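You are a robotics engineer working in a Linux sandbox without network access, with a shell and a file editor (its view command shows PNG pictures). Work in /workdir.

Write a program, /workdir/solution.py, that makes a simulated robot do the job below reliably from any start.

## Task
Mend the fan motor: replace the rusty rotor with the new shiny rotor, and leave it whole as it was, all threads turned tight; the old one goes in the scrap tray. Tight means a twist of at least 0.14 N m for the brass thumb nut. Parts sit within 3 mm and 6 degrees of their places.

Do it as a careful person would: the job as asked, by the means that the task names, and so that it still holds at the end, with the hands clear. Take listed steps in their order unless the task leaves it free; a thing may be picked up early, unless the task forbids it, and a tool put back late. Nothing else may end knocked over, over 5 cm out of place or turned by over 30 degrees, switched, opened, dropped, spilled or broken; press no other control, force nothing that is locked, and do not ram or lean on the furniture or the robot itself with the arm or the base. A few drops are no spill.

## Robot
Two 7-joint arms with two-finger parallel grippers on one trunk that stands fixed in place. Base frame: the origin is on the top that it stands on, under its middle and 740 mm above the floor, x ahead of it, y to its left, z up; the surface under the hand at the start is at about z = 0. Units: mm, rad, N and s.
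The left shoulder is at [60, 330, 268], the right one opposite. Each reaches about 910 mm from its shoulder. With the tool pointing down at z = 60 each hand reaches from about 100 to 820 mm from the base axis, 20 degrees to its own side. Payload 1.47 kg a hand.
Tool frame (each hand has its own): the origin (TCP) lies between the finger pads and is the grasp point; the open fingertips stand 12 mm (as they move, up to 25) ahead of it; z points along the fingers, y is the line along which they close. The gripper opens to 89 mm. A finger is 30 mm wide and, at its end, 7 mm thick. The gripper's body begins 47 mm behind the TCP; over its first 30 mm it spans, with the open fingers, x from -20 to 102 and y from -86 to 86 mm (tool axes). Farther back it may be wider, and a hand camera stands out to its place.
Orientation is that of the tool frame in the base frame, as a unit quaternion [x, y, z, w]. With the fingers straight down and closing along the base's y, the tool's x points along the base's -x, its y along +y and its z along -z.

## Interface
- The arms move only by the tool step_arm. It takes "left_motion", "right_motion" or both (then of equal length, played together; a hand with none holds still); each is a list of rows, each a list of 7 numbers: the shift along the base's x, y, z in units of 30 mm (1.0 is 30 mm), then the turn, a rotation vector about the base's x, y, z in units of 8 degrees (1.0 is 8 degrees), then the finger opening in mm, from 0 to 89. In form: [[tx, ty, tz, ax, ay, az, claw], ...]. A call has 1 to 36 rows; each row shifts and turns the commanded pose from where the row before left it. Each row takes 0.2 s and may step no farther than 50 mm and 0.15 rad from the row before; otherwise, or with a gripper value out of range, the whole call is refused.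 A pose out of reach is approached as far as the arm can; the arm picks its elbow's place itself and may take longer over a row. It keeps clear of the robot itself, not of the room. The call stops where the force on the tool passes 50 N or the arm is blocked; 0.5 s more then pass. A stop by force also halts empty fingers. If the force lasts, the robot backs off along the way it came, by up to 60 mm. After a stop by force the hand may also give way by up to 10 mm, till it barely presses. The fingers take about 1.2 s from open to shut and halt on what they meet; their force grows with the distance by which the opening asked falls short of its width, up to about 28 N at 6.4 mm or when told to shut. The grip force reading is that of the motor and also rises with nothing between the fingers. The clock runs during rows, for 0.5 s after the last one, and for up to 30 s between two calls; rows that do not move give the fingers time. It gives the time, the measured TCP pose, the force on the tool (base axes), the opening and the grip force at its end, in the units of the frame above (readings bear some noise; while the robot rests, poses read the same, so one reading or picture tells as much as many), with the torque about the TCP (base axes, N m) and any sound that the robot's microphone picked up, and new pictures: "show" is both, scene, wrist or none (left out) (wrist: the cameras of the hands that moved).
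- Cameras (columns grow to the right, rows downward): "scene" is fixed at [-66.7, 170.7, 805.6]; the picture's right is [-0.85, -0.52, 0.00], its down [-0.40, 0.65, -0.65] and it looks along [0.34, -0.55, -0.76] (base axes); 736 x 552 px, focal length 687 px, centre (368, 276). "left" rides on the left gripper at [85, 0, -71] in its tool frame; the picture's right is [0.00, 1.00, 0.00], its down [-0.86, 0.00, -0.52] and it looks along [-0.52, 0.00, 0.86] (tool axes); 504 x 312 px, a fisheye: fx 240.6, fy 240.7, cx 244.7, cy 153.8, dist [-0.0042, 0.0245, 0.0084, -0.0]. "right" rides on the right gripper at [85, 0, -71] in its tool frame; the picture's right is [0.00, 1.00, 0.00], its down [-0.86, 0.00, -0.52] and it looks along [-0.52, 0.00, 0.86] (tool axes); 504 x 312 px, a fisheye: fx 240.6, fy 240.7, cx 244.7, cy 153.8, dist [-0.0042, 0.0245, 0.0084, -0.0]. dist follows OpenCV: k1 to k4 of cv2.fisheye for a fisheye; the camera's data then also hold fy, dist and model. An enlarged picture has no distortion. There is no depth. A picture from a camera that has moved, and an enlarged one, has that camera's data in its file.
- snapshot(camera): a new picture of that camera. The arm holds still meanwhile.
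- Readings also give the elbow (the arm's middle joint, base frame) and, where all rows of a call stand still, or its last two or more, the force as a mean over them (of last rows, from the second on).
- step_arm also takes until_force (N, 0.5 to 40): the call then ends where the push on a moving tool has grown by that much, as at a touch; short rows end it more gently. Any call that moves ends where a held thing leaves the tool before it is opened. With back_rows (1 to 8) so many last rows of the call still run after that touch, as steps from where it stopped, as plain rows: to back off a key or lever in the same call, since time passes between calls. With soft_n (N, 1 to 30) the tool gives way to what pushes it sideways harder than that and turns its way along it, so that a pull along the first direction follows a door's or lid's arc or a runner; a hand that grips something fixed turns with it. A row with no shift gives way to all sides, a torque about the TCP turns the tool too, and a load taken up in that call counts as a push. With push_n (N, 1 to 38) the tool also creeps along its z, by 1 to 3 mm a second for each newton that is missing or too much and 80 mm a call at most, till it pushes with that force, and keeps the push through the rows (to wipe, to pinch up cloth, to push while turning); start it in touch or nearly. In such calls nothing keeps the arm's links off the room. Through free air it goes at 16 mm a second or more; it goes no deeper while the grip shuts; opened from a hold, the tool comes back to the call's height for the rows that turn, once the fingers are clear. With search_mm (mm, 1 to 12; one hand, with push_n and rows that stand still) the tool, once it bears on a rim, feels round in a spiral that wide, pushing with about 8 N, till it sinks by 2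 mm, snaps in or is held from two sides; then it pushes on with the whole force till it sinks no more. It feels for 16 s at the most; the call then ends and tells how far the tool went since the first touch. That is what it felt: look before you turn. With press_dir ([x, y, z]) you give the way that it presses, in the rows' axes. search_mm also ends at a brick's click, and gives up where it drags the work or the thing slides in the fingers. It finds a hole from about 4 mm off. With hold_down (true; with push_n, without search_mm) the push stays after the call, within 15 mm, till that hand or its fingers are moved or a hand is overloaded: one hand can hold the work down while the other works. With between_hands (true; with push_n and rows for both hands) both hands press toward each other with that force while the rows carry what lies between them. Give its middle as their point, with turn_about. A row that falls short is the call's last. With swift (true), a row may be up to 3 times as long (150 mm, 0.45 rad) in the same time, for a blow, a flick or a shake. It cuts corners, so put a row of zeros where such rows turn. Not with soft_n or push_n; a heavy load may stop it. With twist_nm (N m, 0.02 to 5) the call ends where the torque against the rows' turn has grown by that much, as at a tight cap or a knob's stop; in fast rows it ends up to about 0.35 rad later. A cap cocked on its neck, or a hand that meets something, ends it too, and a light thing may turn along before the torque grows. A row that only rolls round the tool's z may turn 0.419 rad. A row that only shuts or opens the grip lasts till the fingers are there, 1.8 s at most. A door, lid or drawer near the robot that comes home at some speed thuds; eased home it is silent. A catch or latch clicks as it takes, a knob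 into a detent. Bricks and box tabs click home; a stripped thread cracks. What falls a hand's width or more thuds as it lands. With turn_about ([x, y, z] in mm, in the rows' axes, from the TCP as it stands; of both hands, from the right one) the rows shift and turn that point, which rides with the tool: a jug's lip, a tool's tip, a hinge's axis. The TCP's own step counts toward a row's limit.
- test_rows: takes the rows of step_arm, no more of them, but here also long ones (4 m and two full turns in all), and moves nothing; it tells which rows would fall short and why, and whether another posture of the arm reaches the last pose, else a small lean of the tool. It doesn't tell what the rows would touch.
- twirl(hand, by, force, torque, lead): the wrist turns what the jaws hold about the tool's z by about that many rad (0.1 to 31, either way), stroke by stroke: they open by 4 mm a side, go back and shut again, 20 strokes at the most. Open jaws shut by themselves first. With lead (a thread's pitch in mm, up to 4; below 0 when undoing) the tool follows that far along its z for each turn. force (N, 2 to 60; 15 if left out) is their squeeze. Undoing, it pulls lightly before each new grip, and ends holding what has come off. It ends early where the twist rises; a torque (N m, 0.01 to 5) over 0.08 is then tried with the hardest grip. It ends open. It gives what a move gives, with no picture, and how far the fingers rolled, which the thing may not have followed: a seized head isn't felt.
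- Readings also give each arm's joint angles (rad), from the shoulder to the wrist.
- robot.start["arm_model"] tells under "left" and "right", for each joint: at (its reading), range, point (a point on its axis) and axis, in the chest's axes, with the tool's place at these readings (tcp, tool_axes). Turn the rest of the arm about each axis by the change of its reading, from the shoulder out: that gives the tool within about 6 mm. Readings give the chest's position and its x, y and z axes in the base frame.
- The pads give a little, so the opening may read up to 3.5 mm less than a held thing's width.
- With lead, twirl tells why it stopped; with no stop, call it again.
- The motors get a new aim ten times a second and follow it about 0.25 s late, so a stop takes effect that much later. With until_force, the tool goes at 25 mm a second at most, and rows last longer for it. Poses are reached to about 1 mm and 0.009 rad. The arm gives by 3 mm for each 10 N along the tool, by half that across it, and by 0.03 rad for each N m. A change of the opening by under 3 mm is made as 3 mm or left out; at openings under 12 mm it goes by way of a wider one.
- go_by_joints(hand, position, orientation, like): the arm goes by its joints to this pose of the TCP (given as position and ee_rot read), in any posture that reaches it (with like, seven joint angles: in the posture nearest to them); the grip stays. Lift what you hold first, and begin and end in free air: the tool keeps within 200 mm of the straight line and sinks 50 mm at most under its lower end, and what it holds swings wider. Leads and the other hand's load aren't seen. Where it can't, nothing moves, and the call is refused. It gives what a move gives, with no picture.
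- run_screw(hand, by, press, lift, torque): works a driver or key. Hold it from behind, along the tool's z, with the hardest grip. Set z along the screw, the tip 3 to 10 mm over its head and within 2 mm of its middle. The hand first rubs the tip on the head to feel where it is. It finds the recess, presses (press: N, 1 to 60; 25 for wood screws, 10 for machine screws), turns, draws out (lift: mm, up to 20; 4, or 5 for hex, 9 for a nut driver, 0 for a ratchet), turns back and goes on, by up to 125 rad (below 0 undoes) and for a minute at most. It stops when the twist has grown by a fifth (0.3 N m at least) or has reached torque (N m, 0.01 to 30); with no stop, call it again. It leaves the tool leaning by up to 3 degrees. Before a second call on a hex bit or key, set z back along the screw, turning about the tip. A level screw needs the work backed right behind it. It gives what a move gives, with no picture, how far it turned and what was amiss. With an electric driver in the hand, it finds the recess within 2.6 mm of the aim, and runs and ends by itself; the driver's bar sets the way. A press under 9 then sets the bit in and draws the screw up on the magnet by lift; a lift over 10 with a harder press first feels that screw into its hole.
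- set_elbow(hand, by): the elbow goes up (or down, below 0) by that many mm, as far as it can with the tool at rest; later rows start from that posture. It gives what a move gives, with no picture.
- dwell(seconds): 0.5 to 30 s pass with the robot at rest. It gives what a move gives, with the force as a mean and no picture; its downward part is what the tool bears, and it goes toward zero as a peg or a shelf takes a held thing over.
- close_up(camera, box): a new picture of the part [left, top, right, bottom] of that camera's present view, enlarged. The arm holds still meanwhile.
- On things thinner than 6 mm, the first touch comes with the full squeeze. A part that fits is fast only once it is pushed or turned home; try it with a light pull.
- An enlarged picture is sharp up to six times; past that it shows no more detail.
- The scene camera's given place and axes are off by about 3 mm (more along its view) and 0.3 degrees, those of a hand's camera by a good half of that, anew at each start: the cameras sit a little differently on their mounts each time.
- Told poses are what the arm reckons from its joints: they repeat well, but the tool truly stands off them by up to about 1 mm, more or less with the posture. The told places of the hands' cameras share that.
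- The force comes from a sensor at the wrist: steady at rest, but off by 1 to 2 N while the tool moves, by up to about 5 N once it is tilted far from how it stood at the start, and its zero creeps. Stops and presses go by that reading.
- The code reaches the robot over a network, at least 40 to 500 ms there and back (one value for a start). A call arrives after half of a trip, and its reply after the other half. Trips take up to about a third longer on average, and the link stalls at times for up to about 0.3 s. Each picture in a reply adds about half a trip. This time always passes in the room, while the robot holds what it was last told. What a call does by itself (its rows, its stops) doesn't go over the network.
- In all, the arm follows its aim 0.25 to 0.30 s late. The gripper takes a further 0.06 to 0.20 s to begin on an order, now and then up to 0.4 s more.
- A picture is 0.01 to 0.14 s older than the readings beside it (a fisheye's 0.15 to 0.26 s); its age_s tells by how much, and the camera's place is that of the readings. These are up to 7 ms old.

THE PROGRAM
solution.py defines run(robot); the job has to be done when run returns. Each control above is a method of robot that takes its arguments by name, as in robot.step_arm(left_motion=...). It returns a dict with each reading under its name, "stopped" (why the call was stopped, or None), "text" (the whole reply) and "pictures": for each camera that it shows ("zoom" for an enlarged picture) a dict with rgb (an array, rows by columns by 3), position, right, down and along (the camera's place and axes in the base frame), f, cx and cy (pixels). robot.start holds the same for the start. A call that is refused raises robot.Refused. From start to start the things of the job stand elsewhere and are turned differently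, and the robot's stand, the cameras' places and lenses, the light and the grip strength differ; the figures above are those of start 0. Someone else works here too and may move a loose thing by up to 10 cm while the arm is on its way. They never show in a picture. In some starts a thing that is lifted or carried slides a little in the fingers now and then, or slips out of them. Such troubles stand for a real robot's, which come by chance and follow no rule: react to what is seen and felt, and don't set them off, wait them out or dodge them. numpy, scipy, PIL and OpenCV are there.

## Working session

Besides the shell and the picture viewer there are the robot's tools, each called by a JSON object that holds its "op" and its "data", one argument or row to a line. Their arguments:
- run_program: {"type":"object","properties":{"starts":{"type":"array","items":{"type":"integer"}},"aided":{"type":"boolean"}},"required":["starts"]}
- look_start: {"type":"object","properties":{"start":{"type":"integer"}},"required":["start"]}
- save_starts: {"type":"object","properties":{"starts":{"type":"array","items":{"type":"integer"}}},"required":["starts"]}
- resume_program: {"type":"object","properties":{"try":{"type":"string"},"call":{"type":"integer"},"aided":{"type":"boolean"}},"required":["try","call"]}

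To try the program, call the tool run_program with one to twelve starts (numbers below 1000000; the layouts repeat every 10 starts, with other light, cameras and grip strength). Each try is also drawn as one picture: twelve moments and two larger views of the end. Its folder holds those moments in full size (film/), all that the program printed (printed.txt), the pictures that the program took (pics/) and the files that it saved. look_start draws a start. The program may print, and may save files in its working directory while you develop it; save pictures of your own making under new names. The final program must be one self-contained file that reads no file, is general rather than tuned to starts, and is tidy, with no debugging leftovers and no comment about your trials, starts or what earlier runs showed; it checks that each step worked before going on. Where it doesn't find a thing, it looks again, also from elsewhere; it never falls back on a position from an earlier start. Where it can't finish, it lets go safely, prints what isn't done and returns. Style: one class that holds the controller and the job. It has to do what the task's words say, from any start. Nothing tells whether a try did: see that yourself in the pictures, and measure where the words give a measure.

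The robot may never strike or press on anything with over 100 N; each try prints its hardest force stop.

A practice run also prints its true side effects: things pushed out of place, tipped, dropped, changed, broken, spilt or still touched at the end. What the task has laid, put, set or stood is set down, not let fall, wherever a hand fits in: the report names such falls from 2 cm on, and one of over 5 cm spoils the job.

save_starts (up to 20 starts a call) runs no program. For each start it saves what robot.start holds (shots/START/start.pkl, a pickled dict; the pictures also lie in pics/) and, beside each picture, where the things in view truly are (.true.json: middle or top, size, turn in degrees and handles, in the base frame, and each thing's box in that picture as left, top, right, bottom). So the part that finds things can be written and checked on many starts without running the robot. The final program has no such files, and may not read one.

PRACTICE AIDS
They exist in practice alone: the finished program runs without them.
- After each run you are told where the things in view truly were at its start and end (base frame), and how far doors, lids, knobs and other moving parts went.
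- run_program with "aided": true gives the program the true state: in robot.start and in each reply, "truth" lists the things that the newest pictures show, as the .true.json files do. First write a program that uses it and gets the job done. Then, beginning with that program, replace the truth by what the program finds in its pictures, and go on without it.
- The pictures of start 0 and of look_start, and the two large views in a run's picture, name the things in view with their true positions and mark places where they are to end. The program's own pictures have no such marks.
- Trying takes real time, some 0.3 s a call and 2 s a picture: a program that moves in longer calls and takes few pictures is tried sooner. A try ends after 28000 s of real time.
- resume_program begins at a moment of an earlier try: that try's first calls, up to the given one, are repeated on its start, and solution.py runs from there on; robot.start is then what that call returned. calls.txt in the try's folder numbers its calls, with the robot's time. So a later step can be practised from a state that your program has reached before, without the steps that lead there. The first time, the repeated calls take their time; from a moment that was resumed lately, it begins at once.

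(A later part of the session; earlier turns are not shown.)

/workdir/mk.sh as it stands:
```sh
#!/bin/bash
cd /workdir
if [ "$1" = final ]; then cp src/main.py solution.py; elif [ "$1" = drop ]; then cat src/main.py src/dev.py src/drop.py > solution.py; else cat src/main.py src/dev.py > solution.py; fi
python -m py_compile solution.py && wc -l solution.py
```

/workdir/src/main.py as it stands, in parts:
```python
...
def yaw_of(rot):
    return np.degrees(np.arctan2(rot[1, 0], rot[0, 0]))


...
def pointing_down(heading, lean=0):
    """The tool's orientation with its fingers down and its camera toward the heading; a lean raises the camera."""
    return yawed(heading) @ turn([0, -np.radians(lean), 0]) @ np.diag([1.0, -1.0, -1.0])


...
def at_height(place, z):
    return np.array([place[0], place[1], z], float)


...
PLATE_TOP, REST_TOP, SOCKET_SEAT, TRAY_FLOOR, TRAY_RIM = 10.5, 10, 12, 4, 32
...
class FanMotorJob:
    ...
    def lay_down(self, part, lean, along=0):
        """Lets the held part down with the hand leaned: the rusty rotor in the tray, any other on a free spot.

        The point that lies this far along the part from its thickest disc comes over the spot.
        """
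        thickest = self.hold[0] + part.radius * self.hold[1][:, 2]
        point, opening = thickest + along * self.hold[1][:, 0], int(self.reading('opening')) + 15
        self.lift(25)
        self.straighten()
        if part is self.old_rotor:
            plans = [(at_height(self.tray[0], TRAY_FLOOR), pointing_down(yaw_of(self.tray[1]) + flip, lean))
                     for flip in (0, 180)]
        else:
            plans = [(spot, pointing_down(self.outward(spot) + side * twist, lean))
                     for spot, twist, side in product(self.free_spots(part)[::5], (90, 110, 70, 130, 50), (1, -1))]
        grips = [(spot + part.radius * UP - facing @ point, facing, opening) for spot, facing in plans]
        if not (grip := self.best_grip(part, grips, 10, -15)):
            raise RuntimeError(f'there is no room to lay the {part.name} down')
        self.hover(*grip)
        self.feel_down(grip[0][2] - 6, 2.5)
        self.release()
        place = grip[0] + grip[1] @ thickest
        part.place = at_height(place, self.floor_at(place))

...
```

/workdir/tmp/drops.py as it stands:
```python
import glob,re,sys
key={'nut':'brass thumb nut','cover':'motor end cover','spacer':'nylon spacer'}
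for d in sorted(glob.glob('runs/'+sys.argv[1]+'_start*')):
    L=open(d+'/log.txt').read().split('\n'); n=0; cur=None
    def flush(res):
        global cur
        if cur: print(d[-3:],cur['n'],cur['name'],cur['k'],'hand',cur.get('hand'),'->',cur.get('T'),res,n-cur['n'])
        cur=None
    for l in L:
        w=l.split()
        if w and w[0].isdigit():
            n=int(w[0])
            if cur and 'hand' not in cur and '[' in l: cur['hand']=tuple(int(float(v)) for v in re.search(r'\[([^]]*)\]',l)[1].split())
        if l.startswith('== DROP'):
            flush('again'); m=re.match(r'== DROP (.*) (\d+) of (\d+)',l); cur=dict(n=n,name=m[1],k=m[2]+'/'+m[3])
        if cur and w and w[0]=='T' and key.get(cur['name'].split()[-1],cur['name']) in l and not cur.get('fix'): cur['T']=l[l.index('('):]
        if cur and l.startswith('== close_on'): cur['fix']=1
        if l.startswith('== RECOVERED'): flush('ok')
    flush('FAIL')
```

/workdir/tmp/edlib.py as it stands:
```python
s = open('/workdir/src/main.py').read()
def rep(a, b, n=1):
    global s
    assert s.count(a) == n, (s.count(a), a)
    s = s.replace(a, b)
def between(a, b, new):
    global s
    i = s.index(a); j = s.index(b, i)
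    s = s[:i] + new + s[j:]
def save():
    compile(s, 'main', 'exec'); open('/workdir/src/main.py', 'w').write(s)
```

View /workdir/tmp/m.png

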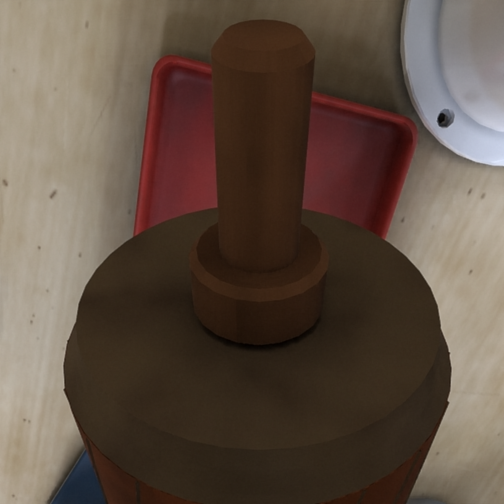

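{"op": "run_program", "data": {
  "starts": [160,161,162,163,164,165,166,169],
  "aided": true
}}

```text
start 160: the program ran to its end; ended at 812 s after 580 calls; force stops 0; side effects: fm rotor old was dropped, not set down; picture: runs/050_start160/film.png
truly, at the start (base frame, mm): fan motor body middle [207.0, -288.0, 63.0], turned -92.0 degrees; shiny rotor middle [272.0, -86.0, 75.0], turned -88.0 degrees; motor end cover middle [207.0, -288.0, 111.0], turned -92.0 degrees; brass thumb nut middle [209.0, -241.0, 122.0], turned -92.0 degrees; brass thumb nut middle [206.0, -336.0, 122.0], turned -92.0 degrees; rusty rotor middle [207.0, -288.0, 103.0], turned -92.0 degrees; scrap tray top [231.0, -563.0, 4.0], turned -109.0 degrees; motor parts rest middle [215.0, -34.0, 15.0], turned -88.0 degrees; scrap tray middle [231.0, -563.0, 16.0], turned -109.0 degrees; fan motor leaflet middle [473.0, -287.0, 133.0], turned -84.0 degrees; blue work t-shirt middle [464.0, 145.0, 43.0], its own corners (two of the hem, then the upper outer ends) [[587.0, 86.0, 2.0], [471.0, 148.0, 1.0], [486.0, 278.0, 1.0], [481.0, 35.0, 1.0]], the middle of its top edge [345.0, 170.0, 4.0], 14% lying open
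truly, at the end (base frame, mm): fan motor body middle [207.0, -289.0, 63.0], turned -92.0 degrees; shiny rotor middle [272.0, -86.0, 75.0], turned -88.0 degrees; nylon spacer middle [282.0, 100.0, 8.0], turned -15.0 degrees; motor end cover middle [180.0, -30.0, 31.0], turned -40.0 degrees; brass thumb nut middle [340.0, -610.0, 8.0], turned -100.0 degrees; brass thumb nut middle [221.0, 121.0, 8.0], turned -86.0 degrees; rusty rotor middle [277.0, -909.0, 8.0], turned -55.0 degrees; scrap tray top [244.0, -604.0, 4.0], turned -117.0 degrees; scrap tray middle [244.0, -604.0, 16.0], turned -117.0 degrees; blue work t-shirt middle [464.0, 145.0, 43.0], its own corners (two of the hem, then the upper outer ends) [[587.0, 86.0, 2.0], [471.0, 148.0, 1.0], [486.0, 278.0, 1.0], [481.0, 35.0, 1.0]], the middle of its top edge [345.0, 170.0, 4.0], 14% lying open; fan motor leaflet middle [473.0, -287.0, 133.0], turned -84.0 degrees
the rusty rotor does not get into the tray
calls 580 t 811.8 real 1682

start 161: the program ran to its end; ended at 860 s after 605 calls; force stops 0; side effects: fm rotor old was dropped, not set down; picture: runs/050_start161/film.png
truly, at the start (base frame, mm): fan motor body middle [190.0, -61.0, 63.0], turned -91.0 degrees; shiny rotor middle [203.0, 101.0, 75.0], turned -85.0 degrees; motor end cover middle [190.0, -61.0, 111.0], turned -91.0 degrees; brass thumb nut middle [191.0, -13.0, 122.0], turned -91.0 degrees; brass thumb nut middle [188.0, -109.0, 122.0], turned -91.0 degrees; rusty rotor middle [190.0, -61.0, 103.0], turned -91.0 degrees; scrap tray top [250.0, -376.0, 4.0], turned -84.0 degrees; fan motor leaflet middle [422.0, -18.0, 133.0], turned -80.0 degrees; scrap tray middle [250.0, -376.0, 16.0], turned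 -84.0 degrees; motor parts rest middle [143.0, 151.0, 15.0], turned -85.0 degrees
truly, at the end (base frame, mm): fan motor body middle [190.0, -61.0, 63.0], turned -91.0 degrees; shiny rotor middle [203.0, 101.0, 75.0], turned -85.0 degrees; nylon spacer middle [411.0, -450.0, 8.0], turned -174.0 degrees; motor end cover middle [411.0, -339.0, 21.0], turned -158.0 degrees; brass thumb nut middle [361.0, -420.0, 8.0], turned 106.0 degrees; brass thumb nut middle [360.0, -483.0, 8.0], turned 28.0 degrees; rusty rotor middle [164.0, -330.0, 22.0], turned 12.0 degrees; scrap tray top [257.0, -403.0, 4.0], turned -80.0 degrees; scrap tray middle [257.0, -403.0, 16.0], turned -80.0 degrees; blue work t-shirt middle [436.0, 358.0, 43.0], its own corners (two of the hem, then the upper outer ends) [[560.0, 302.0, 2.0], [442.0, 360.0, 1.0], [454.0, 491.0, 1.0], [456.0, 248.0, 1.0]], the middle of its top edge [316.0, 379.0, 4.0], 14% lying open
the rusty rotor does not get into the tray
calls 605 t 859.6 real 1748

start 162: the program ran to its end; ended at 928 s after 574 calls; force stops 0; side effects: fm rotor old was dropped, not set down; picture: runs/050_start162/film.png
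truly, at the start (base frame, mm): fan motor body middle [261.0, -281.0, 63.0], turned -86.0 degrees; shiny rotor middle [268.0, -54.0, 75.0], turned -76.0 degrees; motor end cover middle [261.0, -281.0, 111.0], turned -86.0 degrees; brass thumb nut middle [258.0, -234.0, 122.0], turned -86.0 degrees; brass thumb nut middle [265.0, -329.0, 122.0], turned -86.0 degrees; rusty rotor middle [261.0, -281.0, 103.0], turned -86.0 degrees; scrap tray top [269.0, -518.0, 4.0], turned -81.0 degrees; fan motor leaflet middle [465.0, -229.0, 133.0], turned -82.0 degrees; blue work t-shirt middle [457.0, 137.0, 43.0], its own corners (two of the hem, then the upper outer ends) [[582.0, 83.0, 2.0], [463.0, 140.0, 1.0], [474.0, 271.0, 1.0], [478.0, 27.0, 1.0]], the middle of its top edge [338.0, 157.0, 4.0], 14% lying open; scrap tray middle [269.0, -518.0, 16.0], turned -81.0 degrees; motor parts rest middle [201.0, -15.0, 15.0], turned -76.0 degrees
truly, at the end (base frame, mm): fan motor body middle [261.0, -282.0, 63.0], turned -86.0 degrees; shiny rotor middle [268.0, -54.0, 75.0], turned -76.0 degrees; motor end cover middle [170.0, -71.0, 31.0], turned -33.0 degrees; brass thumb nut middle [400.0, -571.0, 8.0], turned 158.0 degrees; brass thumb nut middle [160.0, -610.0, 8.0], turned 133.0 degrees; rusty rotor middle [265.0, -417.0, 62.0], turned -120.0 degrees; scrap tray top [269.0, -524.0, 4.0], turned -81.0 degrees; scrap tray middle [269.0, -524.0, 16.0], turned -81.0 degrees; fan motor leaflet middle [465.0, -229.0, 133.0], turned -82.0 degrees; blue work t-shirt middle [457.0, 137.0, 43.0], its own corners (two of the hem, then the upper outer ends) [[582.0, 83.0, 2.0], [463.0, 140.0, 1.0], [474.0, 271.0, 1.0], [478.0, 27.0, 1.0]], the middle of its top edge [338.0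, 157.0, 4.0], 14% lying open
the rusty rotor does not get into the tray
calls 574 t 928.1 real 1913

start 163: the program ran to its end; ended at 417 s after 215 calls; force stops 0; side effects: none; picture: runs/050_start163/film.png
truly, at the start (base frame, mm): fan motor body middle [185.0, -146.0, 63.0], turned -70.0 degrees; shiny rotor middle [251.0, 100.0, 75.0], turned -87.0 degrees; motor end cover middle [185.0, -146.0, 111.0], turned -70.0 degrees; brass thumb nut middle [168.0, -101.0, 122.0], turned -70.0 degrees; brass thumb nut middle [201.0, -191.0, 122.0], turned -70.0 degrees; rusty rotor middle [185.0, -146.0, 103.0], turned -70.0 degrees; scrap tray top [192.0, -399.0, 4.0], turned -89.0 degrees; fan motor leaflet middle [430.0, -140.0, 133.0], turned -96.0 degrees; scrap tray middle [192.0, -399.0, 16.0], turned -89.0 degrees; blue work t-shirt middle [481.0, 287.0, 43.0], its own corners (two of the hem, then the upper outer ends) [[596.0, 214.0, 2.0], [487.0, 289.0, 1.0], [518.0, 417.0, 1.0], [485.0, 175.0, 1.0]], the middle of its top edge [366.0, 325.0, 4.0], 14% lying open; motor parts rest middle [192.0, 152.0, 15.0], turned -87.0 degrees
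truly, at the end (base frame, mm): fan motor body middle [183.0, -147.0, 63.0], turned -69.0 degrees; shiny rotor middle [251.0, 100.0, 75.0], turned -87.0 degrees; nylon spacer middle [200.0, 0.0, 8.0], turned 20.0 degrees; motor end cover middle [380.0, -449.0, 21.0], turned -147.0 degrees; brass thumb nut middle [250.0, 9.0, 8.0], turned 105.0 degrees; brass thumb nut middle [161.0, 1.0, 8.0], turned -160.0 degrees; rusty rotor middle [147.0, -484.0, 35.0], turned -146.0 degrees; scrap tray top [192.0, -401.0, 4.0], turned -89.0 degrees; scrap tray middle [192.0, -401.0, 16.0], turned -89.0 degrees; blue work t-shirt middle [481.0, 287.0, 43.0], its own corners (two of the hem, then the upper outer ends) [[596.0, 214.0, 2.0], [487.0, 289.0, 1.0], [518.0, 417.0, 1.0], [485.0, 175.0, 1.0]], the middle of its top edge [366.0, 325.0, 4.0], 14% lying open
there is no room to lay the rusty rotor down
calls 215 t 417.4 real 987

start 164: the program ran to its end; ended at 771 s after 527 calls; force stops 0; side effects: fm rotor old was dropped, not set down; picture: runs/050_start164/film.png
truly, at the start (base frame, mm): fan motor body middle [219.0, 93.0, 63.0], turned -84.0 degrees; shiny rotor middle [286.0, 328.0, 75.0], turned -94.0 degrees; motor end cover middle [219.0, 93.0, 111.0], turned -84.0 degrees; brass thumb nut middle [214.0, 141.0, 122.0], turned -84.0 degrees; brass thumb nut middle [225.0, 45.0, 122.0], turned -84.0 degrees; rusty rotor middle [219.0, 93.0, 103.0], turned -84.0 degrees; scrap tray top [186.0, -169.0, 4.0], turned -93.0 degrees; fan motor leaflet middle [451.0, 85.0, 133.0], turned -94.0 degrees; scrap tray middle [186.0, -169.0, 16.0], turned -93.0 degrees; motor parts rest middle [235.0, 387.0, 15.0], turned -94.0 degrees
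truly, at the end (base frame, mm): fan motor body middle [219.0, 93.0, 63.0], turned -83.0 degrees; shiny rotor middle [286.0, 328.0, 75.0], turned -94.0 degrees; nylon spacer middle [159.0, 609.0, 8.0], turned 43.0 degrees; motor end cover middle [268.0, 579.0, 21.0], turned 23.0 degrees; brass thumb nut middle [201.0, 660.0, 8.0], turned -28.0 degrees; brass thumb nut middle [349.0, 661.0, 8.0], turned -32.0 degrees; rusty rotor middle [-28.0, -247.0, 22.0], turned -62.0 degrees; scrap tray top [186.0, -182.0, 4.0], turned -87.0 degrees; scrap tray middle [186.0, -182.0, 16.0], turned -87.0 degrees; fan motor leaflet middle [451.0, 85.0, 133.0], turned -94.0 degrees
the rusty rotor does not get into the tray
calls 496 t 771.2 real 1594

start 165: the program ran to its end; ended at 794 s after 460 calls; force stops 0; side effects: scrap tray was pushed out of place; fm rotor old was dropped, not set down; picture: runs/050_start165/film.png
truly, at the start (base frame, mm): fan motor body middle [210.0, -261.0, 63.0], turned -92.0 degrees; shiny rotor middle [257.0, -70.0, 75.0], turned -70.0 degrees; motor end cover middle [210.0, -261.0, 111.0], turned -92.0 degrees; brass thumb nut middle [212.0, -213.0, 122.0], turned -92.0 degrees; brass thumb nut middle [209.0, -309.0, 122.0], turned -92.0 degrees; rusty rotor middle [210.0, -261.0, 103.0], turned -92.0 degrees; scrap tray top [253.0, -564.0, 4.0], turned -86.0 degrees; scrap tray middle [253.0, -564.0, 16.0], turned -86.0 degrees; fan motor leaflet middle [485.0, -229.0, 133.0], turned -87.0 degrees; motor parts rest middle [186.0, -37.0, 15.0], turned -70.0 degrees; blue work t-shirt middle [443.0, 166.0, 43.0], its own corners (two of the hem, then the upper outer ends) [[568.0, 113.0, 2.0], [449.0, 169.0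, 1.0], [458.0, 300.0, 1.0], [466.0, 56.0, 1.0]], the middle of its top edge [323.0, 185.0, 4.0], 14% lying open
truly, at the end (base frame, mm): fan motor body middle [210.0, -260.0, 63.0], turned -92.0 degrees; shiny rotor middle [257.0, -70.0, 75.0], turned -70.0 degrees; nylon spacer middle [170.0, 20.0, 18.0], turned -88.0 degrees; motor end cover middle [150.0, -69.0, 31.0], turned -46.0 degrees; brass thumb nut middle [300.0, 40.0, 8.0], turned -159.0 degrees; brass thumb nut middle [301.0, -150.0, 8.0], turned 163.0 degrees; rusty rotor middle [262.0, -610.0, 26.0], turned 5.0 degrees; scrap tray top [258.0, -614.0, 4.0], turned -85.0 degrees; scrap tray middle [258.0, -614.0, 16.0], turned -85.0 degrees; blue work t-shirt middle [443.0, 166.0, 43.0], its own corners (two of the hem, then the upper outer ends) [[568.0, 113.0, 2.0], [449.0, 169.0, 1.0], [458.0, 300.0, 1.0], [466.0, 56.0, 1.0]], the middle of its top edge [323.0, 185.0, 4.0], 14% lying open
calls 460 t 793.6 real 1604

start 166: the program ran to its end; ended at 859 s after 471 calls; force stops 0; side effects: scrap tray was pushed out of place; fm rotor old was dropped, not set down; picture: runs/050_start166/film.png
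truly, at the start (base frame, mm): fan motor body middle [252.0, -264.0, 63.0], turned -78.0 degrees; shiny rotor middle [240.0, -85.0, 75.0], turned -90.0 degrees; motor end cover middle [252.0, -264.0, 111.0], turned -78.0 degrees; brass thumb nut middle [242.0, -217.0, 122.0], turned -78.0 degrees; brass thumb nut middle [262.0, -311.0, 122.0], turned -78.0 degrees; rusty rotor middle [252.0, -264.0, 103.0], turned -78.0 degrees; scrap tray top [281.0, -554.0, 4.0], turned -91.0 degrees; blue work t-shirt middle [462.0, 152.0, 43.0], its own corners (two of the hem, then the upper outer ends) [[586.0, 96.0, 2.0], [468.0, 155.0, 1.0], [480.0, 285.0, 1.0], [482.0, 42.0, 1.0]], the middle of its top edge [343.0, 174.0, 4.0], 14% lying open; fan motor leaflet middle [456.0, -293.0, 133.0], turned -88.0 degrees; scrap tray middle [281.0, -554.0, 16.0], turned -91.0 degrees; motor parts rest middle [185.0, -30.0, 15.0], turned -90.0 degrees
truly, at the end (base frame, mm): fan motor body middle [252.0, -264.0, 63.0], turned -78.0 degrees; shiny rotor middle [240.0, -85.0, 75.0], turned -90.0 degrees; nylon spacer middle [200.0, -9.0, 18.0], turned 29.0 degrees; motor end cover middle [141.0, -79.0, 31.0], turned -41.0 degrees; brass thumb nut middle [322.0, 0.0, 8.0], turned -166.0 degrees; brass thumb nut middle [180.0, 29.0, 18.0], turned -67.0 degrees; rusty rotor middle [287.0, -638.0, 26.0], turned -177.0 degrees; scrap tray top [284.0, -639.0, 4.0], turned -87.0 degrees; scrap tray middle [284.0, -639.0, 16.0], turned -87.0 degrees; blue work t-shirt middle [462.0, 152.0, 43.0], its own corners (two of the hem, then the upper outer ends) [[586.0, 96.0, 2.0], [468.0, 155.0, 1.0], [480.0, 285.0, 1.0], [482.0, 42.0, 1.0]], the middle of its top edge [343.0, 174.0,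 4.0], 14% lying open; fan motor leaflet middle [457.0, -293.0, 133.0], turned -88.0 degrees
calls 471 t 858.6 real 1675

start 169: the program ran to its end; ended at 411 s after 219 calls; force stops 0; side effects: none; picture: runs/050_start169/film.png
truly, at the start (base frame, mm): fan motor body middle [226.0, 43.0, 63.0], turned -112.0 degrees; shiny rotor middle [277.0, 247.0, 75.0], turned -92.0 degrees; motor end cover middle [226.0, 43.0, 111.0], turned -112.0 degrees; brass thumb nut middle [245.0, 88.0, 122.0], turned -112.0 degrees; brass thumb nut middle [208.0, -1.0, 122.0], turned -112.0 degrees; rusty rotor middle [226.0, 43.0, 103.0], turned -112.0 degrees; scrap tray top [169.0, -186.0, 4.0], turned -90.0 degrees; fan motor leaflet middle [459.0, 43.0, 133.0], turned -99.0 degrees; motor parts rest middle [224.0, 305.0, 15.0], turned -92.0 degrees
truly, at the end (base frame, mm): fan motor body middle [226.0, 43.0, 63.0], turned -112.0 degrees; shiny rotor middle [277.0, 247.0, 75.0], turned -92.0 degrees; nylon spacer middle [219.0, 580.0, 8.0], turned 5.0 degrees; motor end cover middle [301.0, 511.0, 21.0], turned -15.0 degrees; brass thumb nut middle [160.0, 610.0, 8.0], turned -51.0 degrees; brass thumb nut middle [270.0, 620.0, 8.0], turned -52.0 degrees; rusty rotor middle [329.0, -110.0, 22.0], turned 172.0 degrees; scrap tray top [168.0, -188.0, 4.0], turned -90.0 degrees; fan motor leaflet middle [464.0, 43.0, 133.0], turned -97.0 degrees; scrap tray middle [168.0, -188.0, 16.0], turned -90.0 degrees
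there is no room to lay the rusty rotor down
calls 212 t 411.0 real 973
```

```bash
cd /workdir && python tmp/drops.py 050 | cut -c1-100; for s in 163 169; do echo "### $s"; grep -A8 "== lay_down" runs/050_start$s/log.txt | tail -9 | cut -c1-230; done
```

```text
160 158 rusty rotor 1/7 hand (217, -406, 280) -> (281,-476,28,-163,77) ok 60
160 233 rusty rotor 2/7 hand (220, -455, 280) -> (211,-464,22,67,90) ok 58
160 306 rusty rotor 1/7 hand (217, -413, 279) -> (277,-909,8,-55,138) FAIL 274
161 153 rusty rotor 2/8 hand (219, -218, 279) -> (238,-225,22,-144,90) ok 42
161 210 rusty rotor 2/8 hand (219, -221, 280) -> (164,-267,22,99,90) ok 136
161 361 rusty rotor 1/8 hand (212, -181, 280) -> (164,-330,22,12,90) FAIL 244
162 150 rusty rotor 2/6 hand (266, -439, 280) -> (265,-417,62,-120,11) FAIL 424
163 162 rusty rotor 3/6 hand (190, -357, 279) -> (173,-425,26,167,90) FAIL 53
164 157 rusty rotor 3/6 hand (191, -127, 279) -> (181,-171,26,-9,90) ok 38
164 210 rusty rotor 1/6 hand (202, -40, 280) -> (223,-63,29,30,75) ok 43
164 268 rusty rotor 1/6 hand (202, -40, 279) -> (-28,-247,22,-62,90) FAIL 228
165 158 rusty rotor 3/7 hand (240, -477, 280) -> (226,-360,22,-173,90) ok 62
165 235 rusty rotor 3/8 hand (240, -480, 280) -> (207,-513,28,-102,77) ok 60
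165 310 rusty rotor 1/8 hand (228, -393, 280) -> (260,-478,22,-76,90) ok 56
165 381 rusty rotor 2/8 hand (234, -436, 279) -> (234,-483,22,80,90) ok 78
166 162 rusty rotor 1/7 hand (265, -388, 280) -> (269,-437,29,-155,76) ok 58
166 235 rusty rotor 3/7 hand (273, -472, 280) -> (315,-352,22,123,90) ok 62
166 312 rusty rotor 3/7 hand (273, -479, 280) -> (285,-435,22,81,90) ok 80
166 408 rusty rotor 1/7 hand (264, -394, 279) -> (310,-493,22,115,90) ok 62
169 162 rusty rotor 1/6 hand (197, -71, 279) -> (329,-67,22,-16,90) FAIL 50
### 163
== lay_down rusty rotor 0.00 23.50
   205 step1 t393.2 r944 [ 137.7 -515.3   65.2] yaw-112.8/tilt0.3 F [ 0.1  0.  -2.7] T [-0.12  0.06 -0.01] op 7.2 27.8 q3 -1.05 {'until_force': 9} 
        T rusty rotor (151,-485,60,-161,71)
   206 step7 t395.4 r947 [ 137.6 -514.9  280.5] yaw-112.8/tilt0.3 F [ 0.   0.1 -2.7] T [-0.14  0.04 -0.01] op 7.2 28.3 q3 -0.48  
        T rusty rotor (151,-484,275,-161,71)
   207 step1 t396.4 r949 [ 137.6 -515.2  280.4] yaw-112.8/tilt0.3 F [-0.1  0.1 -2.9] T [-0.15  0.03  0.  ] op 7.2 28.3 q3 -0.48  
   208 test right hand would fall short: row 7 (row 7: joint 2, 4 at its end (1 is at the shoulder); short by 12.0 mm and 0.0 rad; another posture of the arm reaches the la
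   209 test right hand would fall short: row 7 (row 7: joint 2, 4 at its end (1 is at the shoulder); short by 65.0 mm and 0.0 rad; no clear posture reaches the last pose fr
== let_go
### 169
== lay_down rusty rotor -24.09 23.50
   204 step1 t389.3 r932 [320.1 -94.1  64.4] yaw-96.5/tilt28.8 F [ 1.1  0.9 -3.9] T [-0.18  0.14  0.  ] op 7.6 27.8 q3 0.23 {'until_force': 9} 
        T rusty rotor (333,-68,41,-74,69)
        T fan motor leaflet (464,43,133,-97,0)
   205 step7 t391.4 r937 [319.7 -93.8 280.1] yaw-96.6/tilt28.8 F [ 0.9  0.8 -4.1] T [-0.16  0.09  0.01] op 7.6 28.2 q3 0.28  
        T rusty rotor (332,-68,257,-74,69)
   206 step4 t392.9 r940 [319.8 -94.4 280.5] yaw-96.8/tilt0.3 F [ 0.3  0.4 -2.9] T [-0.13  0.05  0.  ] op 7.6 27.7 q3 0.24  
        T rusty rotor (322,-79,248,-99,43)
== let_go
```

```bash
cd /workdir/tmp && cat > e90.py <<'E'
from edlib import *
rep("""            plans = [(at_height(self.tray[0], TRAY_FLOOR), pointing_down(yaw_of(self.tray[1]) + flip, lean))
                     for flip in (0, 180)]
""", """            plans = [(at_height(self.tray[0], TRAY_FLOOR), pointing_down(yaw_of(self.tray[1]) + twist, tip))
                     for tip, twist in product((lean, 0), (0, 180, 45, -45, 135, -135))]
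""")
save()
E
python e90.py && cd .. && cp src/main.py src/main_v10.py && ./mk.sh dev
```

```text
1478 solution.py
```

{"op": "run_program", "data": {
  "starts": [172,173,174,175,176,177,178,179,180,181,182,183],
  "aided": true
}}

```text
start 172: the program ran to its end; ended at 646 s after 363 calls; force stops 0; side effects: none; picture: runs/051_start172/film.png
truly, at the start (base frame, mm): fan motor body middle [261.0, -281.0, 63.0], turned -86.0 degrees; shiny rotor middle [268.0, -54.0, 75.0], turned -76.0 degrees; motor end cover middle [261.0, -281.0, 111.0], turned -86.0 degrees; brass thumb nut middle [258.0, -234.0, 122.0], turned -86.0 degrees; brass thumb nut middle [265.0, -329.0, 122.0], turned -86.0 degrees; rusty rotor middle [261.0, -281.0, 103.0], turned -86.0 degrees; scrap tray top [269.0, -518.0, 4.0], turned -81.0 degrees; fan motor leaflet middle [465.0, -229.0, 133.0], turned -82.0 degrees; scrap tray middle [269.0, -518.0, 16.0], turned -81.0 degrees; blue work t-shirt middle [457.0, 137.0, 43.0], its own corners (two of the hem, then the upper outer ends) [[582.0, 83.0, 2.0], [463.0, 140.0, 1.0], [474.0, 271.0, 1.0], [478.0, 27.0, 1.0]], the middle of its top edge [338.0, 157.0, 4.0], 14% lying open; motor parts rest middle [201.0, -15.0, 15.0], turned -76.0 degrees
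truly, at the end (base frame, mm): fan motor body middle [261.0, -284.0, 63.0], turned -84.0 degrees; shiny rotor middle [261.0, -284.0, 103.0], turned -116.0 degrees; motor end cover middle [261.0, -284.0, 111.0], turned -84.0 degrees; brass thumb nut middle [256.0, -236.0, 123.0], turned 179.0 degrees; brass thumb nut middle [266.0, -331.0, 123.0], turned -166.0 degrees; rusty rotor middle [268.0, -504.0, 26.0], turned -171.0 degrees; scrap tray top [269.0, -518.0, 4.0], turned -81.0 degrees; fan motor leaflet middle [465.0, -229.0, 133.0], turned -82.0 degrees; motor parts rest middle [201.0, -15.0, 15.0], turned -76.0 degrees; scrap tray middle [269.0, -518.0, 16.0], turned -81.0 degrees; blue work t-shirt middle [457.0, 137.0, 43.0], its own corners (two of the hem, then the upper outer ends) [[582.0, 83.0, 2.0], [463.0, 140.0, 1.0], [474.0, 271.0, 1.0], [478.0, 27.0, 1.0]], the middle of its top edge [338.0, 157.0, 4.0], 14% lying open
calls 363 t 645.8 real 1569

start 173: the program ran to its end; ended at 350 s after 227 calls; force stops 0; side effects: none; picture: runs/051_start173/film.png
truly, at the start (base frame, mm): fan motor body middle [185.0, -146.0, 63.0], turned -70.0 degrees; shiny rotor middle [251.0, 100.0, 75.0], turned -87.0 degrees; motor end cover middle [185.0, -146.0, 111.0], turned -70.0 degrees; brass thumb nut middle [168.0, -101.0, 122.0], turned -70.0 degrees; brass thumb nut middle [201.0, -191.0, 122.0], turned -70.0 degrees; rusty rotor middle [185.0, -146.0, 103.0], turned -70.0 degrees; scrap tray top [192.0, -399.0, 4.0], turned -89.0 degrees; fan motor leaflet middle [430.0, -140.0, 133.0], turned -96.0 degrees; scrap tray middle [192.0, -399.0, 16.0], turned -89.0 degrees; motor parts rest middle [192.0, 152.0, 15.0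], turned -87.0 degrees
truly, at the end (base frame, mm): fan motor body middle [184.0, -150.0, 63.0], turned -67.0 degrees; shiny rotor middle [251.0, 100.0, 75.0], turned -87.0 degrees; motor end cover middle [184.0, -150.0, 111.0], turned -67.0 degrees; brass thumb nut middle [250.0, 11.0, 8.0], turned 107.0 degrees; brass thumb nut middle [160.0, -220.0, 20.0], turned 28.0 degrees; rusty rotor middle [184.0, -150.0, 103.0], turned -67.0 degrees; scrap tray top [192.0, -399.0, 4.0], turned -89.0 degrees; scrap tray middle [192.0, -399.0, 16.0], turned -89.0 degrees; fan motor leaflet middle [430.0, -140.0, 133.0], turned -96.0 degrees; blue work t-shirt middle [481.0, 287.0, 43.0], its own corners (two of the hem, then the upper outer ends) [[596.0, 214.0, 2.0], [487.0, 289.0, 1.0], [518.0, 417.0, 1.0], [485.0, 175.0, 1.0]], the middle of its top edge [366.0, 325.0, 4.0], 14% lying open
the second nut slipped out of the fingers
Stopped: the second nut cannot be picked up. Not done: take off the second nut, take off the cover, take off the spacer, scrap the rusty rotor, fit the shiny rotor, fit the spacer, fit the cover, screw on the second nut, screw on the first nut
calls 227 t 350.3 real 813

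start 174: the program ran to its end; ended at 777 s after 389 calls; force stops 0; side effects: none; picture: runs/051_start174/film.png
truly, at the start (base frame, mm): fan motor body middle [219.0, 93.0, 63.0], turned -84.0 degrees; shiny rotor middle [286.0, 328.0, 75.0], turned -94.0 degrees; motor end cover middle [219.0, 93.0, 111.0], turned -84.0 degrees; brass thumb nut middle [214.0, 141.0, 122.0], turned -84.0 degrees; brass thumb nut middle [225.0, 45.0, 122.0], turned -84.0 degrees; rusty rotor middle [219.0, 93.0, 103.0], turned -84.0 degrees; scrap tray top [186.0, -169.0, 4.0], turned -93.0 degrees; fan motor leaflet middle [451.0, 85.0, 133.0], turned -94.0 degrees; blue work t-shirt middle [518.0, 467.0, 43.0], its own corners (two of the hem, then the upper outer ends) [[629.0, 387.0, 2.0], [525.0, 468.0, 1.0], [562.0, 594.0, 1.0], [516.0, 355.0, 1.0]], the middle of its top edge [405.0, 511.0, 4.0], 14% lying open; scrap tray middle [186.0, -169.0, 16.0], turned -93.0 degrees; motor parts rest middle [235.0, 387.0, 15.0], turned -94.0 degrees
truly, at the end (base frame, mm): fan motor body middle [219.0, 93.0, 63.0], turned -84.0 degrees; shiny rotor middle [219.0, 93.0, 103.0], turned -151.0 degrees; motor end cover middle [219.0, 93.0, 111.0], turned -83.0 degrees; brass thumb nut middle [214.0, 141.0, 123.0], turned -160.0 degrees; brass thumb nut middle [225.0, 45.0, 123.0], turned 174.0 degrees; rusty rotor middle [195.0, -157.0, 26.0], turned 176.0 degrees; scrap tray top [186.0, -169.0, 4.0], turned -93.0 degrees; fan motor leaflet middle [451.0, 85.0, 133.0], turned -94.0 degrees; motor parts rest middle [235.0, 387.0, 15.0], turned -94.0 degrees; scrap tray middle [186.0, -169.0, 16.0], turned -93.0 degrees
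calls 386 t 776.8 real 1838

start 175: the program ran to its end; ended at 676 s after 382 calls; force stops 0; side effects: none; picture: runs/051_start175/film.png
truly, at the start (base frame, mm): fan motor body middle [210.0, -261.0, 63.0], turned -92.0 degrees; shiny rotor middle [257.0, -70.0, 75.0], turned -70.0 degrees; motor end cover middle [210.0, -261.0, 111.0], turned -92.0 degrees; brass thumb nut middle [212.0, -213.0, 122.0], turned -92.0 degrees; brass thumb nut middle [209.0, -309.0, 122.0], turned -92.0 degrees; rusty rotor middle [210.0, -261.0, 103.0], turned -92.0 degrees; scrap tray top [253.0, -564.0, 4.0], turned -86.0 degrees; fan motor leaflet middle [485.0, -229.0, 133.0], turned -87.0 degrees; scrap tray middle [253.0, -564.0, 16.0], turned -86.0 degrees; blue work t-shirt middle [443.0, 166.0, 43.0], its own corners (two of the hem, then the upper outer ends) [[568.0, 113.0, 2.0], [449.0, 169.0, 1.0], [458.0, 300.0, 1.0], [466.0, 56.0, 1.0]], the middle of its top edge [323.0, 185.0, 4.0], 14% lying open; motor parts rest middle [186.0, -37.0, 15.0], turned -70.0 degrees
truly, at the end (base frame, mm): fan motor body middle [210.0, -261.0, 63.0], turned -92.0 degrees; shiny rotor middle [210.0, -261.0, 103.0], turned -100.0 degrees; motor end cover middle [210.0, -260.0, 111.0], turned -92.0 degrees; brass thumb nut middle [212.0, -213.0, 123.0], turned -164.0 degrees; brass thumb nut middle [209.0, -309.0, 123.0], turned 4.0 degrees; rusty rotor middle [252.0, -550.0, 26.0], turned -177.0 degrees; scrap tray top [253.0, -564.0, 4.0], turned -86.0 degrees; motor parts rest middle [186.0, -37.0, 15.0], turned -70.0 degrees; fan motor leaflet middle [485.0, -229.0, 133.0], turned -87.0 degrees; blue work t-shirt middle [443.0, 166.0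, 43.0], its own corners (two of the hem, then the upper outer ends) [[568.0, 113.0, 2.0], [449.0, 169.0, 1.0], [458.0, 300.0, 1.0], [466.0, 56.0, 1.0]], the middle of its top edge [323.0, 185.0, 4.0], 14% lying open; scrap tray middle [253.0, -564.0, 16.0], turned -86.0 degrees
calls 382 t 676.1 real 1637

start 176: the program ran to its end; ended at 774 s after 364 calls; force stops 0; side effects: none; picture: runs/051_start176/film.png
truly, at the start (base frame, mm): fan motor body middle [252.0, -264.0, 63.0], turned -78.0 degrees; shiny rotor middle [240.0, -85.0, 75.0], turned -90.0 degrees; motor end cover middle [252.0, -264.0, 111.0], turned -78.0 degrees; brass thumb nut middle [242.0, -217.0, 122.0], turned -78.0 degrees; brass thumb nut middle [261.0, -311.0, 122.0], turned -78.0 degrees; rusty rotor middle [252.0, -264.0, 103.0], turned -78.0 degrees; scrap tray top [281.0, -554.0, 4.0], turned -91.0 degrees; scrap tray middle [281.0, -554.0, 16.0], turned -91.0 degrees; fan motor leaflet middle [456.0, -293.0, 133.0], turned -88.0 degrees; motor parts rest middle [185.0, -30.0, 15.0], turned -90.0 degrees; blue work t-shirt middle [462.0, 152.0, 43.0], its own corners (two of the hem, then the upper outer ends) [[586.0, 96.0, 2.0], [468.0, 155.0, 1.0], [480.0, 285.0, 1.0], [482.0, 42.0, 1.0]], the middle of its top edge [343.0, 174.0, 4.0], 14% lying open
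truly, at the end (base frame, mm): fan motor body middle [252.0, -264.0, 63.0], turned -78.0 degrees; shiny rotor middle [252.0, -264.0, 103.0], turned -125.0 degrees; motor end cover middle [252.0, -264.0, 111.0], turned -79.0 degrees; brass thumb nut middle [242.0, -217.0, 123.0], turned -135.0 degrees; brass thumb nut middle [261.0, -311.0, 123.0], turned -171.0 degrees; rusty rotor middle [282.0, -540.0, 26.0], turned 179.0 degrees; scrap tray top [281.0, -554.0, 4.0], turned -91.0 degrees; fan motor leaflet middle [456.0, -293.0, 133.0], turned -88.0 degrees; motor parts rest middle [185.0, -30.0, 15.0], turned -90.0 degrees; blue work t-shirt middle [462.0, 152.0, 43.0], its own corners (two of the hem, then the upper outer ends) [[586.0, 96.0, 2.0], [468.0, 155.0, 1.0], [480.0, 285.0, 1.0], [482.0, 42.0, 1.0]], the middle of its top edge [343.0, 174.0, 4.0], 14% lying open; scrap tray middle [281.0, -554.0, 16.0], turned -91.0 degrees
calls 364 t 774.1 real 1739

start 177: the program ran to its end; ended at 585 s after 327 calls; force stops 0; side effects: none; picture: runs/051_start177/film.png
truly, at the start (base frame, mm): fan motor body middle [205.0, -322.0, 63.0], turned -78.0 degrees; shiny rotor middle [229.0, -110.0, 75.0], turned -87.0 degrees; motor end cover middle [205.0, -322.0, 111.0], turned -78.0 degrees; brass thumb nut middle [194.0, -275.0, 122.0], turned -78.0 degrees; brass thumb nut middle [215.0, -368.0, 122.0], turned -78.0 degrees; rusty rotor middle [205.0, -322.0, 103.0], turned -78.0 degrees; scrap tray top [202.0, -551.0, 4.0], turned -66.0 degrees; blue work t-shirt middle [473.0, 119.0, 43.0], its own corners (two of the hem, then the upper outer ends) [[592.0, 53.0, 2.0], [479.0, 121.0, 1.0], [501.0, 250.0, 1.0], [484.0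, 7.0, 1.0]], the middle of its top edge [355.0, 150.0, 4.0], 14% lying open; fan motor leaflet middle [470.0, -298.0, 133.0], turned -73.0 degrees; motor parts rest middle [171.0, -57.0, 15.0], turned -87.0 degrees; scrap tray middle [202.0, -551.0, 16.0], turned -66.0 degrees
truly, at the end (base frame, mm): fan motor body middle [205.0, -322.0, 63.0], turned -78.0 degrees; shiny rotor middle [229.0, -110.0, 75.0], turned -87.0 degrees; nylon spacer middle [83.0, -30.0, 18.0], turned -65.0 degrees; motor end cover middle [329.0, -470.0, 21.0], turned -109.0 degrees; brass thumb nut middle [299.0, 0.0, 8.0], turned -153.0 degrees; brass thumb nut middle [300.0, 50.0, 8.0], turned 56.0 degrees; rusty rotor middle [205.0, -322.0, 103.0], turned -78.0 degrees; scrap tray top [202.0, -551.0, 4.0], turned -66.0 degrees; motor parts rest middle [171.0, -57.0, 15.0], turned -87.0 degrees; blue work t-shirt middle [473.0, 119.0, 43.0], its own corners (two of the hem, then the upper outer ends) [[592.0, 53.0, 2.0], [479.0, 121.0, 1.0], [501.0, 250.0, 1.0], [484.0, 7.0, 1.0]], the middle of its top edge [355.0, 150.0, 4.0], 14% lying open
the spacer slipped out of the fingers
the spacer slipped out of the fingers
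Stopped: the spacer cannot be picked up. Not done: take off the spacer, scrap the rusty rotor, fit the shiny rotor, fit the spacer, fit the cover, screw on the second nut, screw on the first nut
calls 327 t 585.2 real 1249

start 178: the program ran to its end; ended at 798 s after 393 calls; force stops 0; side effects: none; picture: runs/051_start178/film.png
truly, at the start (base frame, mm): fan motor body middle [232.0, -304.0, 63.0], turned -104.0 degrees; shiny rotor middle [263.0, -70.0, 75.0], turned -77.0 degrees; motor end cover middle [232.0, -304.0, 111.0], turned -104.0 degrees; brass thumb nut middle [243.0, -257.0, 122.0], turned -104.0 degrees; brass thumb nut middle [220.0, -350.0, 122.0], turned -104.0 degrees; rusty rotor middle [232.0, -304.0, 103.0], turned -104.0 degrees; scrap tray top [231.0, -517.0, 4.0], turned -87.0 degrees; blue work t-shirt middle [458.0, 139.0, 43.0], its own corners (two of the hem, then the upper outer ends) [[583.0, 84.0, 2.0], [464.0, 141.0, 1.0], [475.0, 272.0, 1.0], [480.0, 29.0, 1.0]], the middle of its top edge [338.0, 158.0, 4.0], 14% lying open; fan motor leaflet middle [470.0, -291.0, 133.0], turned -81.0 degrees; motor parts rest middle [197.0, -28.0, 15.0], turned -77.0 degrees; scrap tray middle [231.0, -517.0, 16.0], turned -87.0 degrees
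truly, at the end (base frame, mm): fan motor body middle [232.0, -304.0, 63.0], turned -104.0 degrees; shiny rotor middle [232.0, -304.0, 103.0], turned -120.0 degrees; motor end cover middle [232.0, -304.0, 111.0], turned -104.0 degrees; brass thumb nut middle [244.0, -257.0, 123.0], turned 178.0 degrees; brass thumb nut middle [220.0, -350.0, 123.0], turned 179.0 degrees; rusty rotor middle [231.0, -503.0, 26.0], turned -177.0 degrees; scrap tray top [231.0, -517.0, 4.0], turned -87.0 degrees; fan motor leaflet middle [470.0, -291.0, 133.0], turned -81.0 degrees; motor parts rest middle [197.0, -28.0, 15.0], turned -77.0 degrees; scrap tray middle [231.0, -517.0, 16.0], turned -87.0 degrees; blue work t-shirt middle [458.0, 139.0, 43.0], its own corners (two of the hem, then the upper outer ends) [[583.0, 84.0, 2.0], [464.0, 141.0, 1.0], [475.0, 272.0, 1.0], [480.0, 29.0, 1.0]], the middle of its top edge [338.0, 158.0, 4.0], 14% lying open
calls 393 t 797.4 real 1823

start 179: the program ran to its end; ended at 794 s after 438 calls; force stops 0; side effects: none; picture: runs/051_start179/film.png
truly, at the start (base frame, mm): fan motor body middle [226.0, 43.0, 63.0], turned -112.0 degrees; shiny rotor middle [277.0, 247.0, 75.0], turned -92.0 degrees; motor end cover middle [226.0, 43.0, 111.0], turned -112.0 degrees; brass thumb nut middle [245.0, 88.0, 122.0], turned -112.0 degrees; brass thumb nut middle [208.0, -1.0, 122.0], turned -112.0 degrees; rusty rotor middle [226.0, 43.0, 103.0], turned -112.0 degrees; scrap tray top [169.0, -186.0, 4.0], turned -90.0 degrees; fan motor leaflet middle [459.0, 43.0, 133.0], turned -99.0 degrees; motor parts rest middle [224.0, 305.0, 15.0], turned -92.0 degrees
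truly, at the end (base frame, mm): fan motor body middle [226.0, 43.0, 63.0], turned -112.0 degrees; shiny rotor middle [227.0, 43.0, 103.0], turned -133.0 degrees; motor end cover middle [227.0, 43.0, 111.0], turned -112.0 degrees; brass thumb nut middle [245.0, 88.0, 123.0], turned 174.0 degrees; brass thumb nut middle [208.0, -1.0, 123.0], turned 169.0 degrees; rusty rotor middle [168.0, -174.0, 26.0], turned 180.0 degrees; scrap tray top [169.0, -186.0, 4.0], turned -90.0 degrees; fan motor leaflet middle [459.0, 43.0, 133.0], turned -99.0 degrees; motor parts rest middle [224.0, 305.0, 15.0], turned -92.0 degrees; scrap tray middle [169.0, -186.0, 16.0], turned -90.0 degrees
calls 433 t 793.4 real 1777

start 180: the program ran to its end; ended at 645 s after 365 calls; force stops 0; side effects: none; picture: runs/051_start180/film.png
truly, at the start (base frame, mm): fan motor body middle [207.0, -288.0, 63.0], turned -92.0 degrees; shiny rotor middle [272.0, -86.0, 75.0], turned -88.0 degrees; motor end cover middle [207.0, -288.0, 111.0], turned -92.0 degrees; brass thumb nut middle [209.0, -241.0, 122.0], turned -92.0 degrees; brass thumb nut middle [206.0, -336.0, 122.0], turned -92.0 degrees; rusty rotor middle [207.0, -288.0, 103.0], turned -92.0 degrees; scrap tray top [231.0, -563.0, 4.0], turned -109.0 degrees; scrap tray middle [231.0, -563.0, 16.0], turned -109.0 degrees; motor parts rest middle [215.0, -34.0, 15.0], turned -88.0 degrees; blue work t-shirt middle [464.0, 145.0, 43.0], its own corners (two of the hem, then the upper outer ends) [[587.0, 86.0, 2.0], [471.0, 148.0, 1.0], [486.0, 278.0, 1.0], [481.0, 35.0, 1.0]], the middle of its top edge [345.0, 170.0, 4.0], 14% lying open; fan motor leaflet middle [473.0, -287.0, 133.0], turned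 -84.0 degrees
truly, at the end (base frame, mm): fan motor body middle [207.0, -289.0, 63.0], turned -93.0 degrees; shiny rotor middle [207.0, -289.0, 103.0], turned -120.0 degrees; motor end cover middle [207.0, -289.0, 111.0], turned -92.0 degrees; brass thumb nut middle [209.0, -241.0, 123.0], turned -163.0 degrees; brass thumb nut middle [204.0, -336.0, 123.0], turned -175.0 degrees; rusty rotor middle [236.0, -551.0, 26.0], turned 161.0 degrees; scrap tray top [231.0, -563.0, 4.0], turned -109.0 degrees; fan motor leaflet middle [473.0, -287.0, 133.0], turned -84.0 degrees; motor parts rest middle [215.0, -34.0, 15.0], turned -88.0 degrees; scrap tray middle [231.0, -563.0, 16.0], turned -109.0 degrees; blue work t-shirt middle [464.0, 145.0, 43.0], its own corners (two of the hem, then the upper outer ends) [[587.0, 86.0, 2.0], [471.0, 148.0, 1.0], [486.0, 278.0, 1.0], [481.0, 35.0, 1.0]], the middle of its top edge [345.0, 170.0, 4.0], 14% lying open
calls 365 t 644.7 real 1561

start 181: the program ran to its end; ended at 761 s after 372 calls; force stops 0; side effects: none; picture: runs/051_start181/film.png
truly, at the start (base frame, mm): fan motor body middle [189.0, -61.0, 63.0], turned -91.0 degrees; shiny rotor middle [203.0, 101.0, 75.0], turned -85.0 degrees; motor end cover middle [189.0, -61.0, 111.0], turned -91.0 degrees; brass thumb nut middle [191.0, -13.0, 122.0], turned -91.0 degrees; brass thumb nut middle [188.0, -109.0, 122.0], turned -91.0 degrees; rusty rotor middle [189.0, -61.0, 103.0], turned -91.0 degrees; scrap tray top [250.0, -376.0, 4.0], turned -84.0 degrees; fan motor leaflet middle [422.0, -18.0, 133.0], turned -80.0 degrees; scrap tray middle [250.0, -376.0, 16.0], turned -84.0 degrees
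truly, at the end (base frame, mm): fan motor body middle [190.0, -61.0, 63.0], turned -91.0 degrees; shiny rotor middle [190.0, -61.0, 103.0], turned -92.0 degrees; motor end cover middle [190.0, -62.0, 111.0], turned -91.0 degrees; brass thumb nut middle [190.0, -13.0, 123.0], turned -166.0 degrees; brass thumb nut middle [189.0, -109.0, 123.0], turned -173.0 degrees; rusty rotor middle [252.0, -363.0, 26.0], turned -172.0 degrees; scrap tray top [250.0, -376.0, 4.0], turned -84.0 degrees; fan motor leaflet middle [422.0, -18.0, 133.0], turned -80.0 degrees; motor parts rest middle [143.0, 151.0, 15.0], turned -85.0 degrees; blue work t-shirt middle [436.0, 358.0, 43.0], its own corners (two of the hem, then the upper outer ends) [[560.0, 302.0, 2.0], [442.0, 360.0, 1.0], [454.0, 491.0, 1.0], [456.0, 247.0, 1.0]], the middle of its top edge [316.0, 379.0, 4.0], 14% lying open
calls 372 t 760.8 real 1731

start 182: the program ran to its end; ended at 739 s after 355 calls; force stops 0; side effects: none; picture: runs/051_start182/film.png
truly, at the start (base frame, mm): fan motor body middle [261.0, -281.0, 63.0], turned -86.0 degrees; shiny rotor middle [268.0, -54.0, 75.0], turned -76.0 degrees; motor end cover middle [261.0, -281.0, 111.0], turned -86.0 degrees; brass thumb nut middle [258.0, -234.0, 122.0], turned -86.0 degrees; brass thumb nut middle [265.0, -329.0, 122.0], turned -86.0 degrees; rusty rotor middle [261.0, -281.0, 103.0], turned -86.0 degrees; scrap tray top [269.0, -518.0, 4.0], turned -81.0 degrees; fan motor leaflet middle [465.0, -229.0, 133.0], turned -82.0 degrees; blue work t-shirt middle [457.0, 137.0, 43.0], its own corners (two of the hem, then the upper outer ends) [[582.0, 83.0, 2.0], [463.0, 140.0, 1.0], [474.0, 271.0, 1.0],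 [478.0, 27.0, 1.0]], the middle of its top edge [338.0, 157.0, 4.0], 14% lying open; scrap tray middle [269.0, -518.0, 16.0], turned -81.0 degrees; motor parts rest middle [201.0, -15.0, 15.0], turned -76.0 degrees
truly, at the end (base frame, mm): fan motor body middle [261.0, -282.0, 63.0], turned -86.0 degrees; shiny rotor middle [261.0, -282.0, 103.0], turned -115.0 degrees; motor end cover middle [261.0, -282.0, 111.0], turned -86.0 degrees; brass thumb nut middle [257.0, -234.0, 123.0], turned -156.0 degrees; brass thumb nut middle [265.0, -330.0, 123.0], turned -172.0 degrees; rusty rotor middle [267.0, -505.0, 26.0], turned -171.0 degrees; scrap tray top [269.0, -518.0, 4.0], turned -81.0 degrees; fan motor leaflet middle [465.0, -229.0, 133.0], turned -82.0 degrees; motor parts rest middle [201.0, -15.0, 15.0], turned -76.0 degrees; scrap tray middle [269.0, -518.0, 16.0], turned -81.0 degrees; blue work t-shirt middle [457.0, 137.0, 43.0], its own corners (two of the hem, then the upper outer ends) [[582.0, 83.0, 2.0], [463.0, 140.0, 1.0], [474.0, 271.0, 1.0], [478.0, 27.0, 1.0]], the middle of its top edge [338.0, 157.0, 4.0], 14% lying open
calls 355 t 739.3 real 1677

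start 183: the program ran to its end; ended at 667 s after 371 calls; force stops 0; side effects: none; picture: runs/051_start183/film.png
truly, at the start (base frame, mm): fan motor body middle [185.0, -146.0, 63.0], turned -70.0 degrees; shiny rotor middle [251.0, 100.0, 75.0], turned -87.0 degrees; motor end cover middle [185.0, -146.0, 111.0], turned -70.0 degrees; brass thumb nut middle [168.0, -101.0, 122.0], turned -70.0 degrees; brass thumb nut middle [201.0, -191.0, 122.0], turned -70.0 degrees; rusty rotor middle [185.0, -146.0, 103.0], turned -70.0 degrees; scrap tray top [192.0, -399.0, 4.0], turned -89.0 degrees; fan motor leaflet middle [430.0, -140.0, 133.0], turned -96.0 degrees; scrap tray middle [192.0, -399.0, 16.0], turned -89.0 degrees
truly, at the end (base frame, mm): fan motor body middle [184.0, -146.0, 63.0], turned -70.0 degrees; shiny rotor middle [185.0, -146.0, 103.0], turned -98.0 degrees; motor end cover middle [185.0, -146.0, 111.0], turned -70.0 degrees; brass thumb nut middle [168.0, -101.0, 123.0], turned 99.0 degrees; brass thumb nut middle [201.0, -191.0, 123.0], turned -147.0 degrees; rusty rotor middle [192.0, -412.0, 26.0], turned -179.0 degrees; scrap tray top [192.0, -399.0, 4.0], turned -89.0 degrees; fan motor leaflet middle [430.0, -140.0, 133.0], turned -96.0 degrees; motor parts rest middle [192.0, 152.0, 15.0], turned -87.0 degrees; scrap tray middle [192.0, -399.0, 16.0], turned -89.0 degrees; blue work t-shirt middle [481.0, 287.0, 43.0], its own corners (two of the hem, then the upper outer ends) [[596.0, 214.0, 2.0], [487.0, 289.0, 1.0], [518.0, 417.0, 1.0], [485.0, 175.0, 1.0]], the middle of its top edge [366.0, 325.0, 4.0], 14% lying open
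calls 371 t 666.9 real 1596
```

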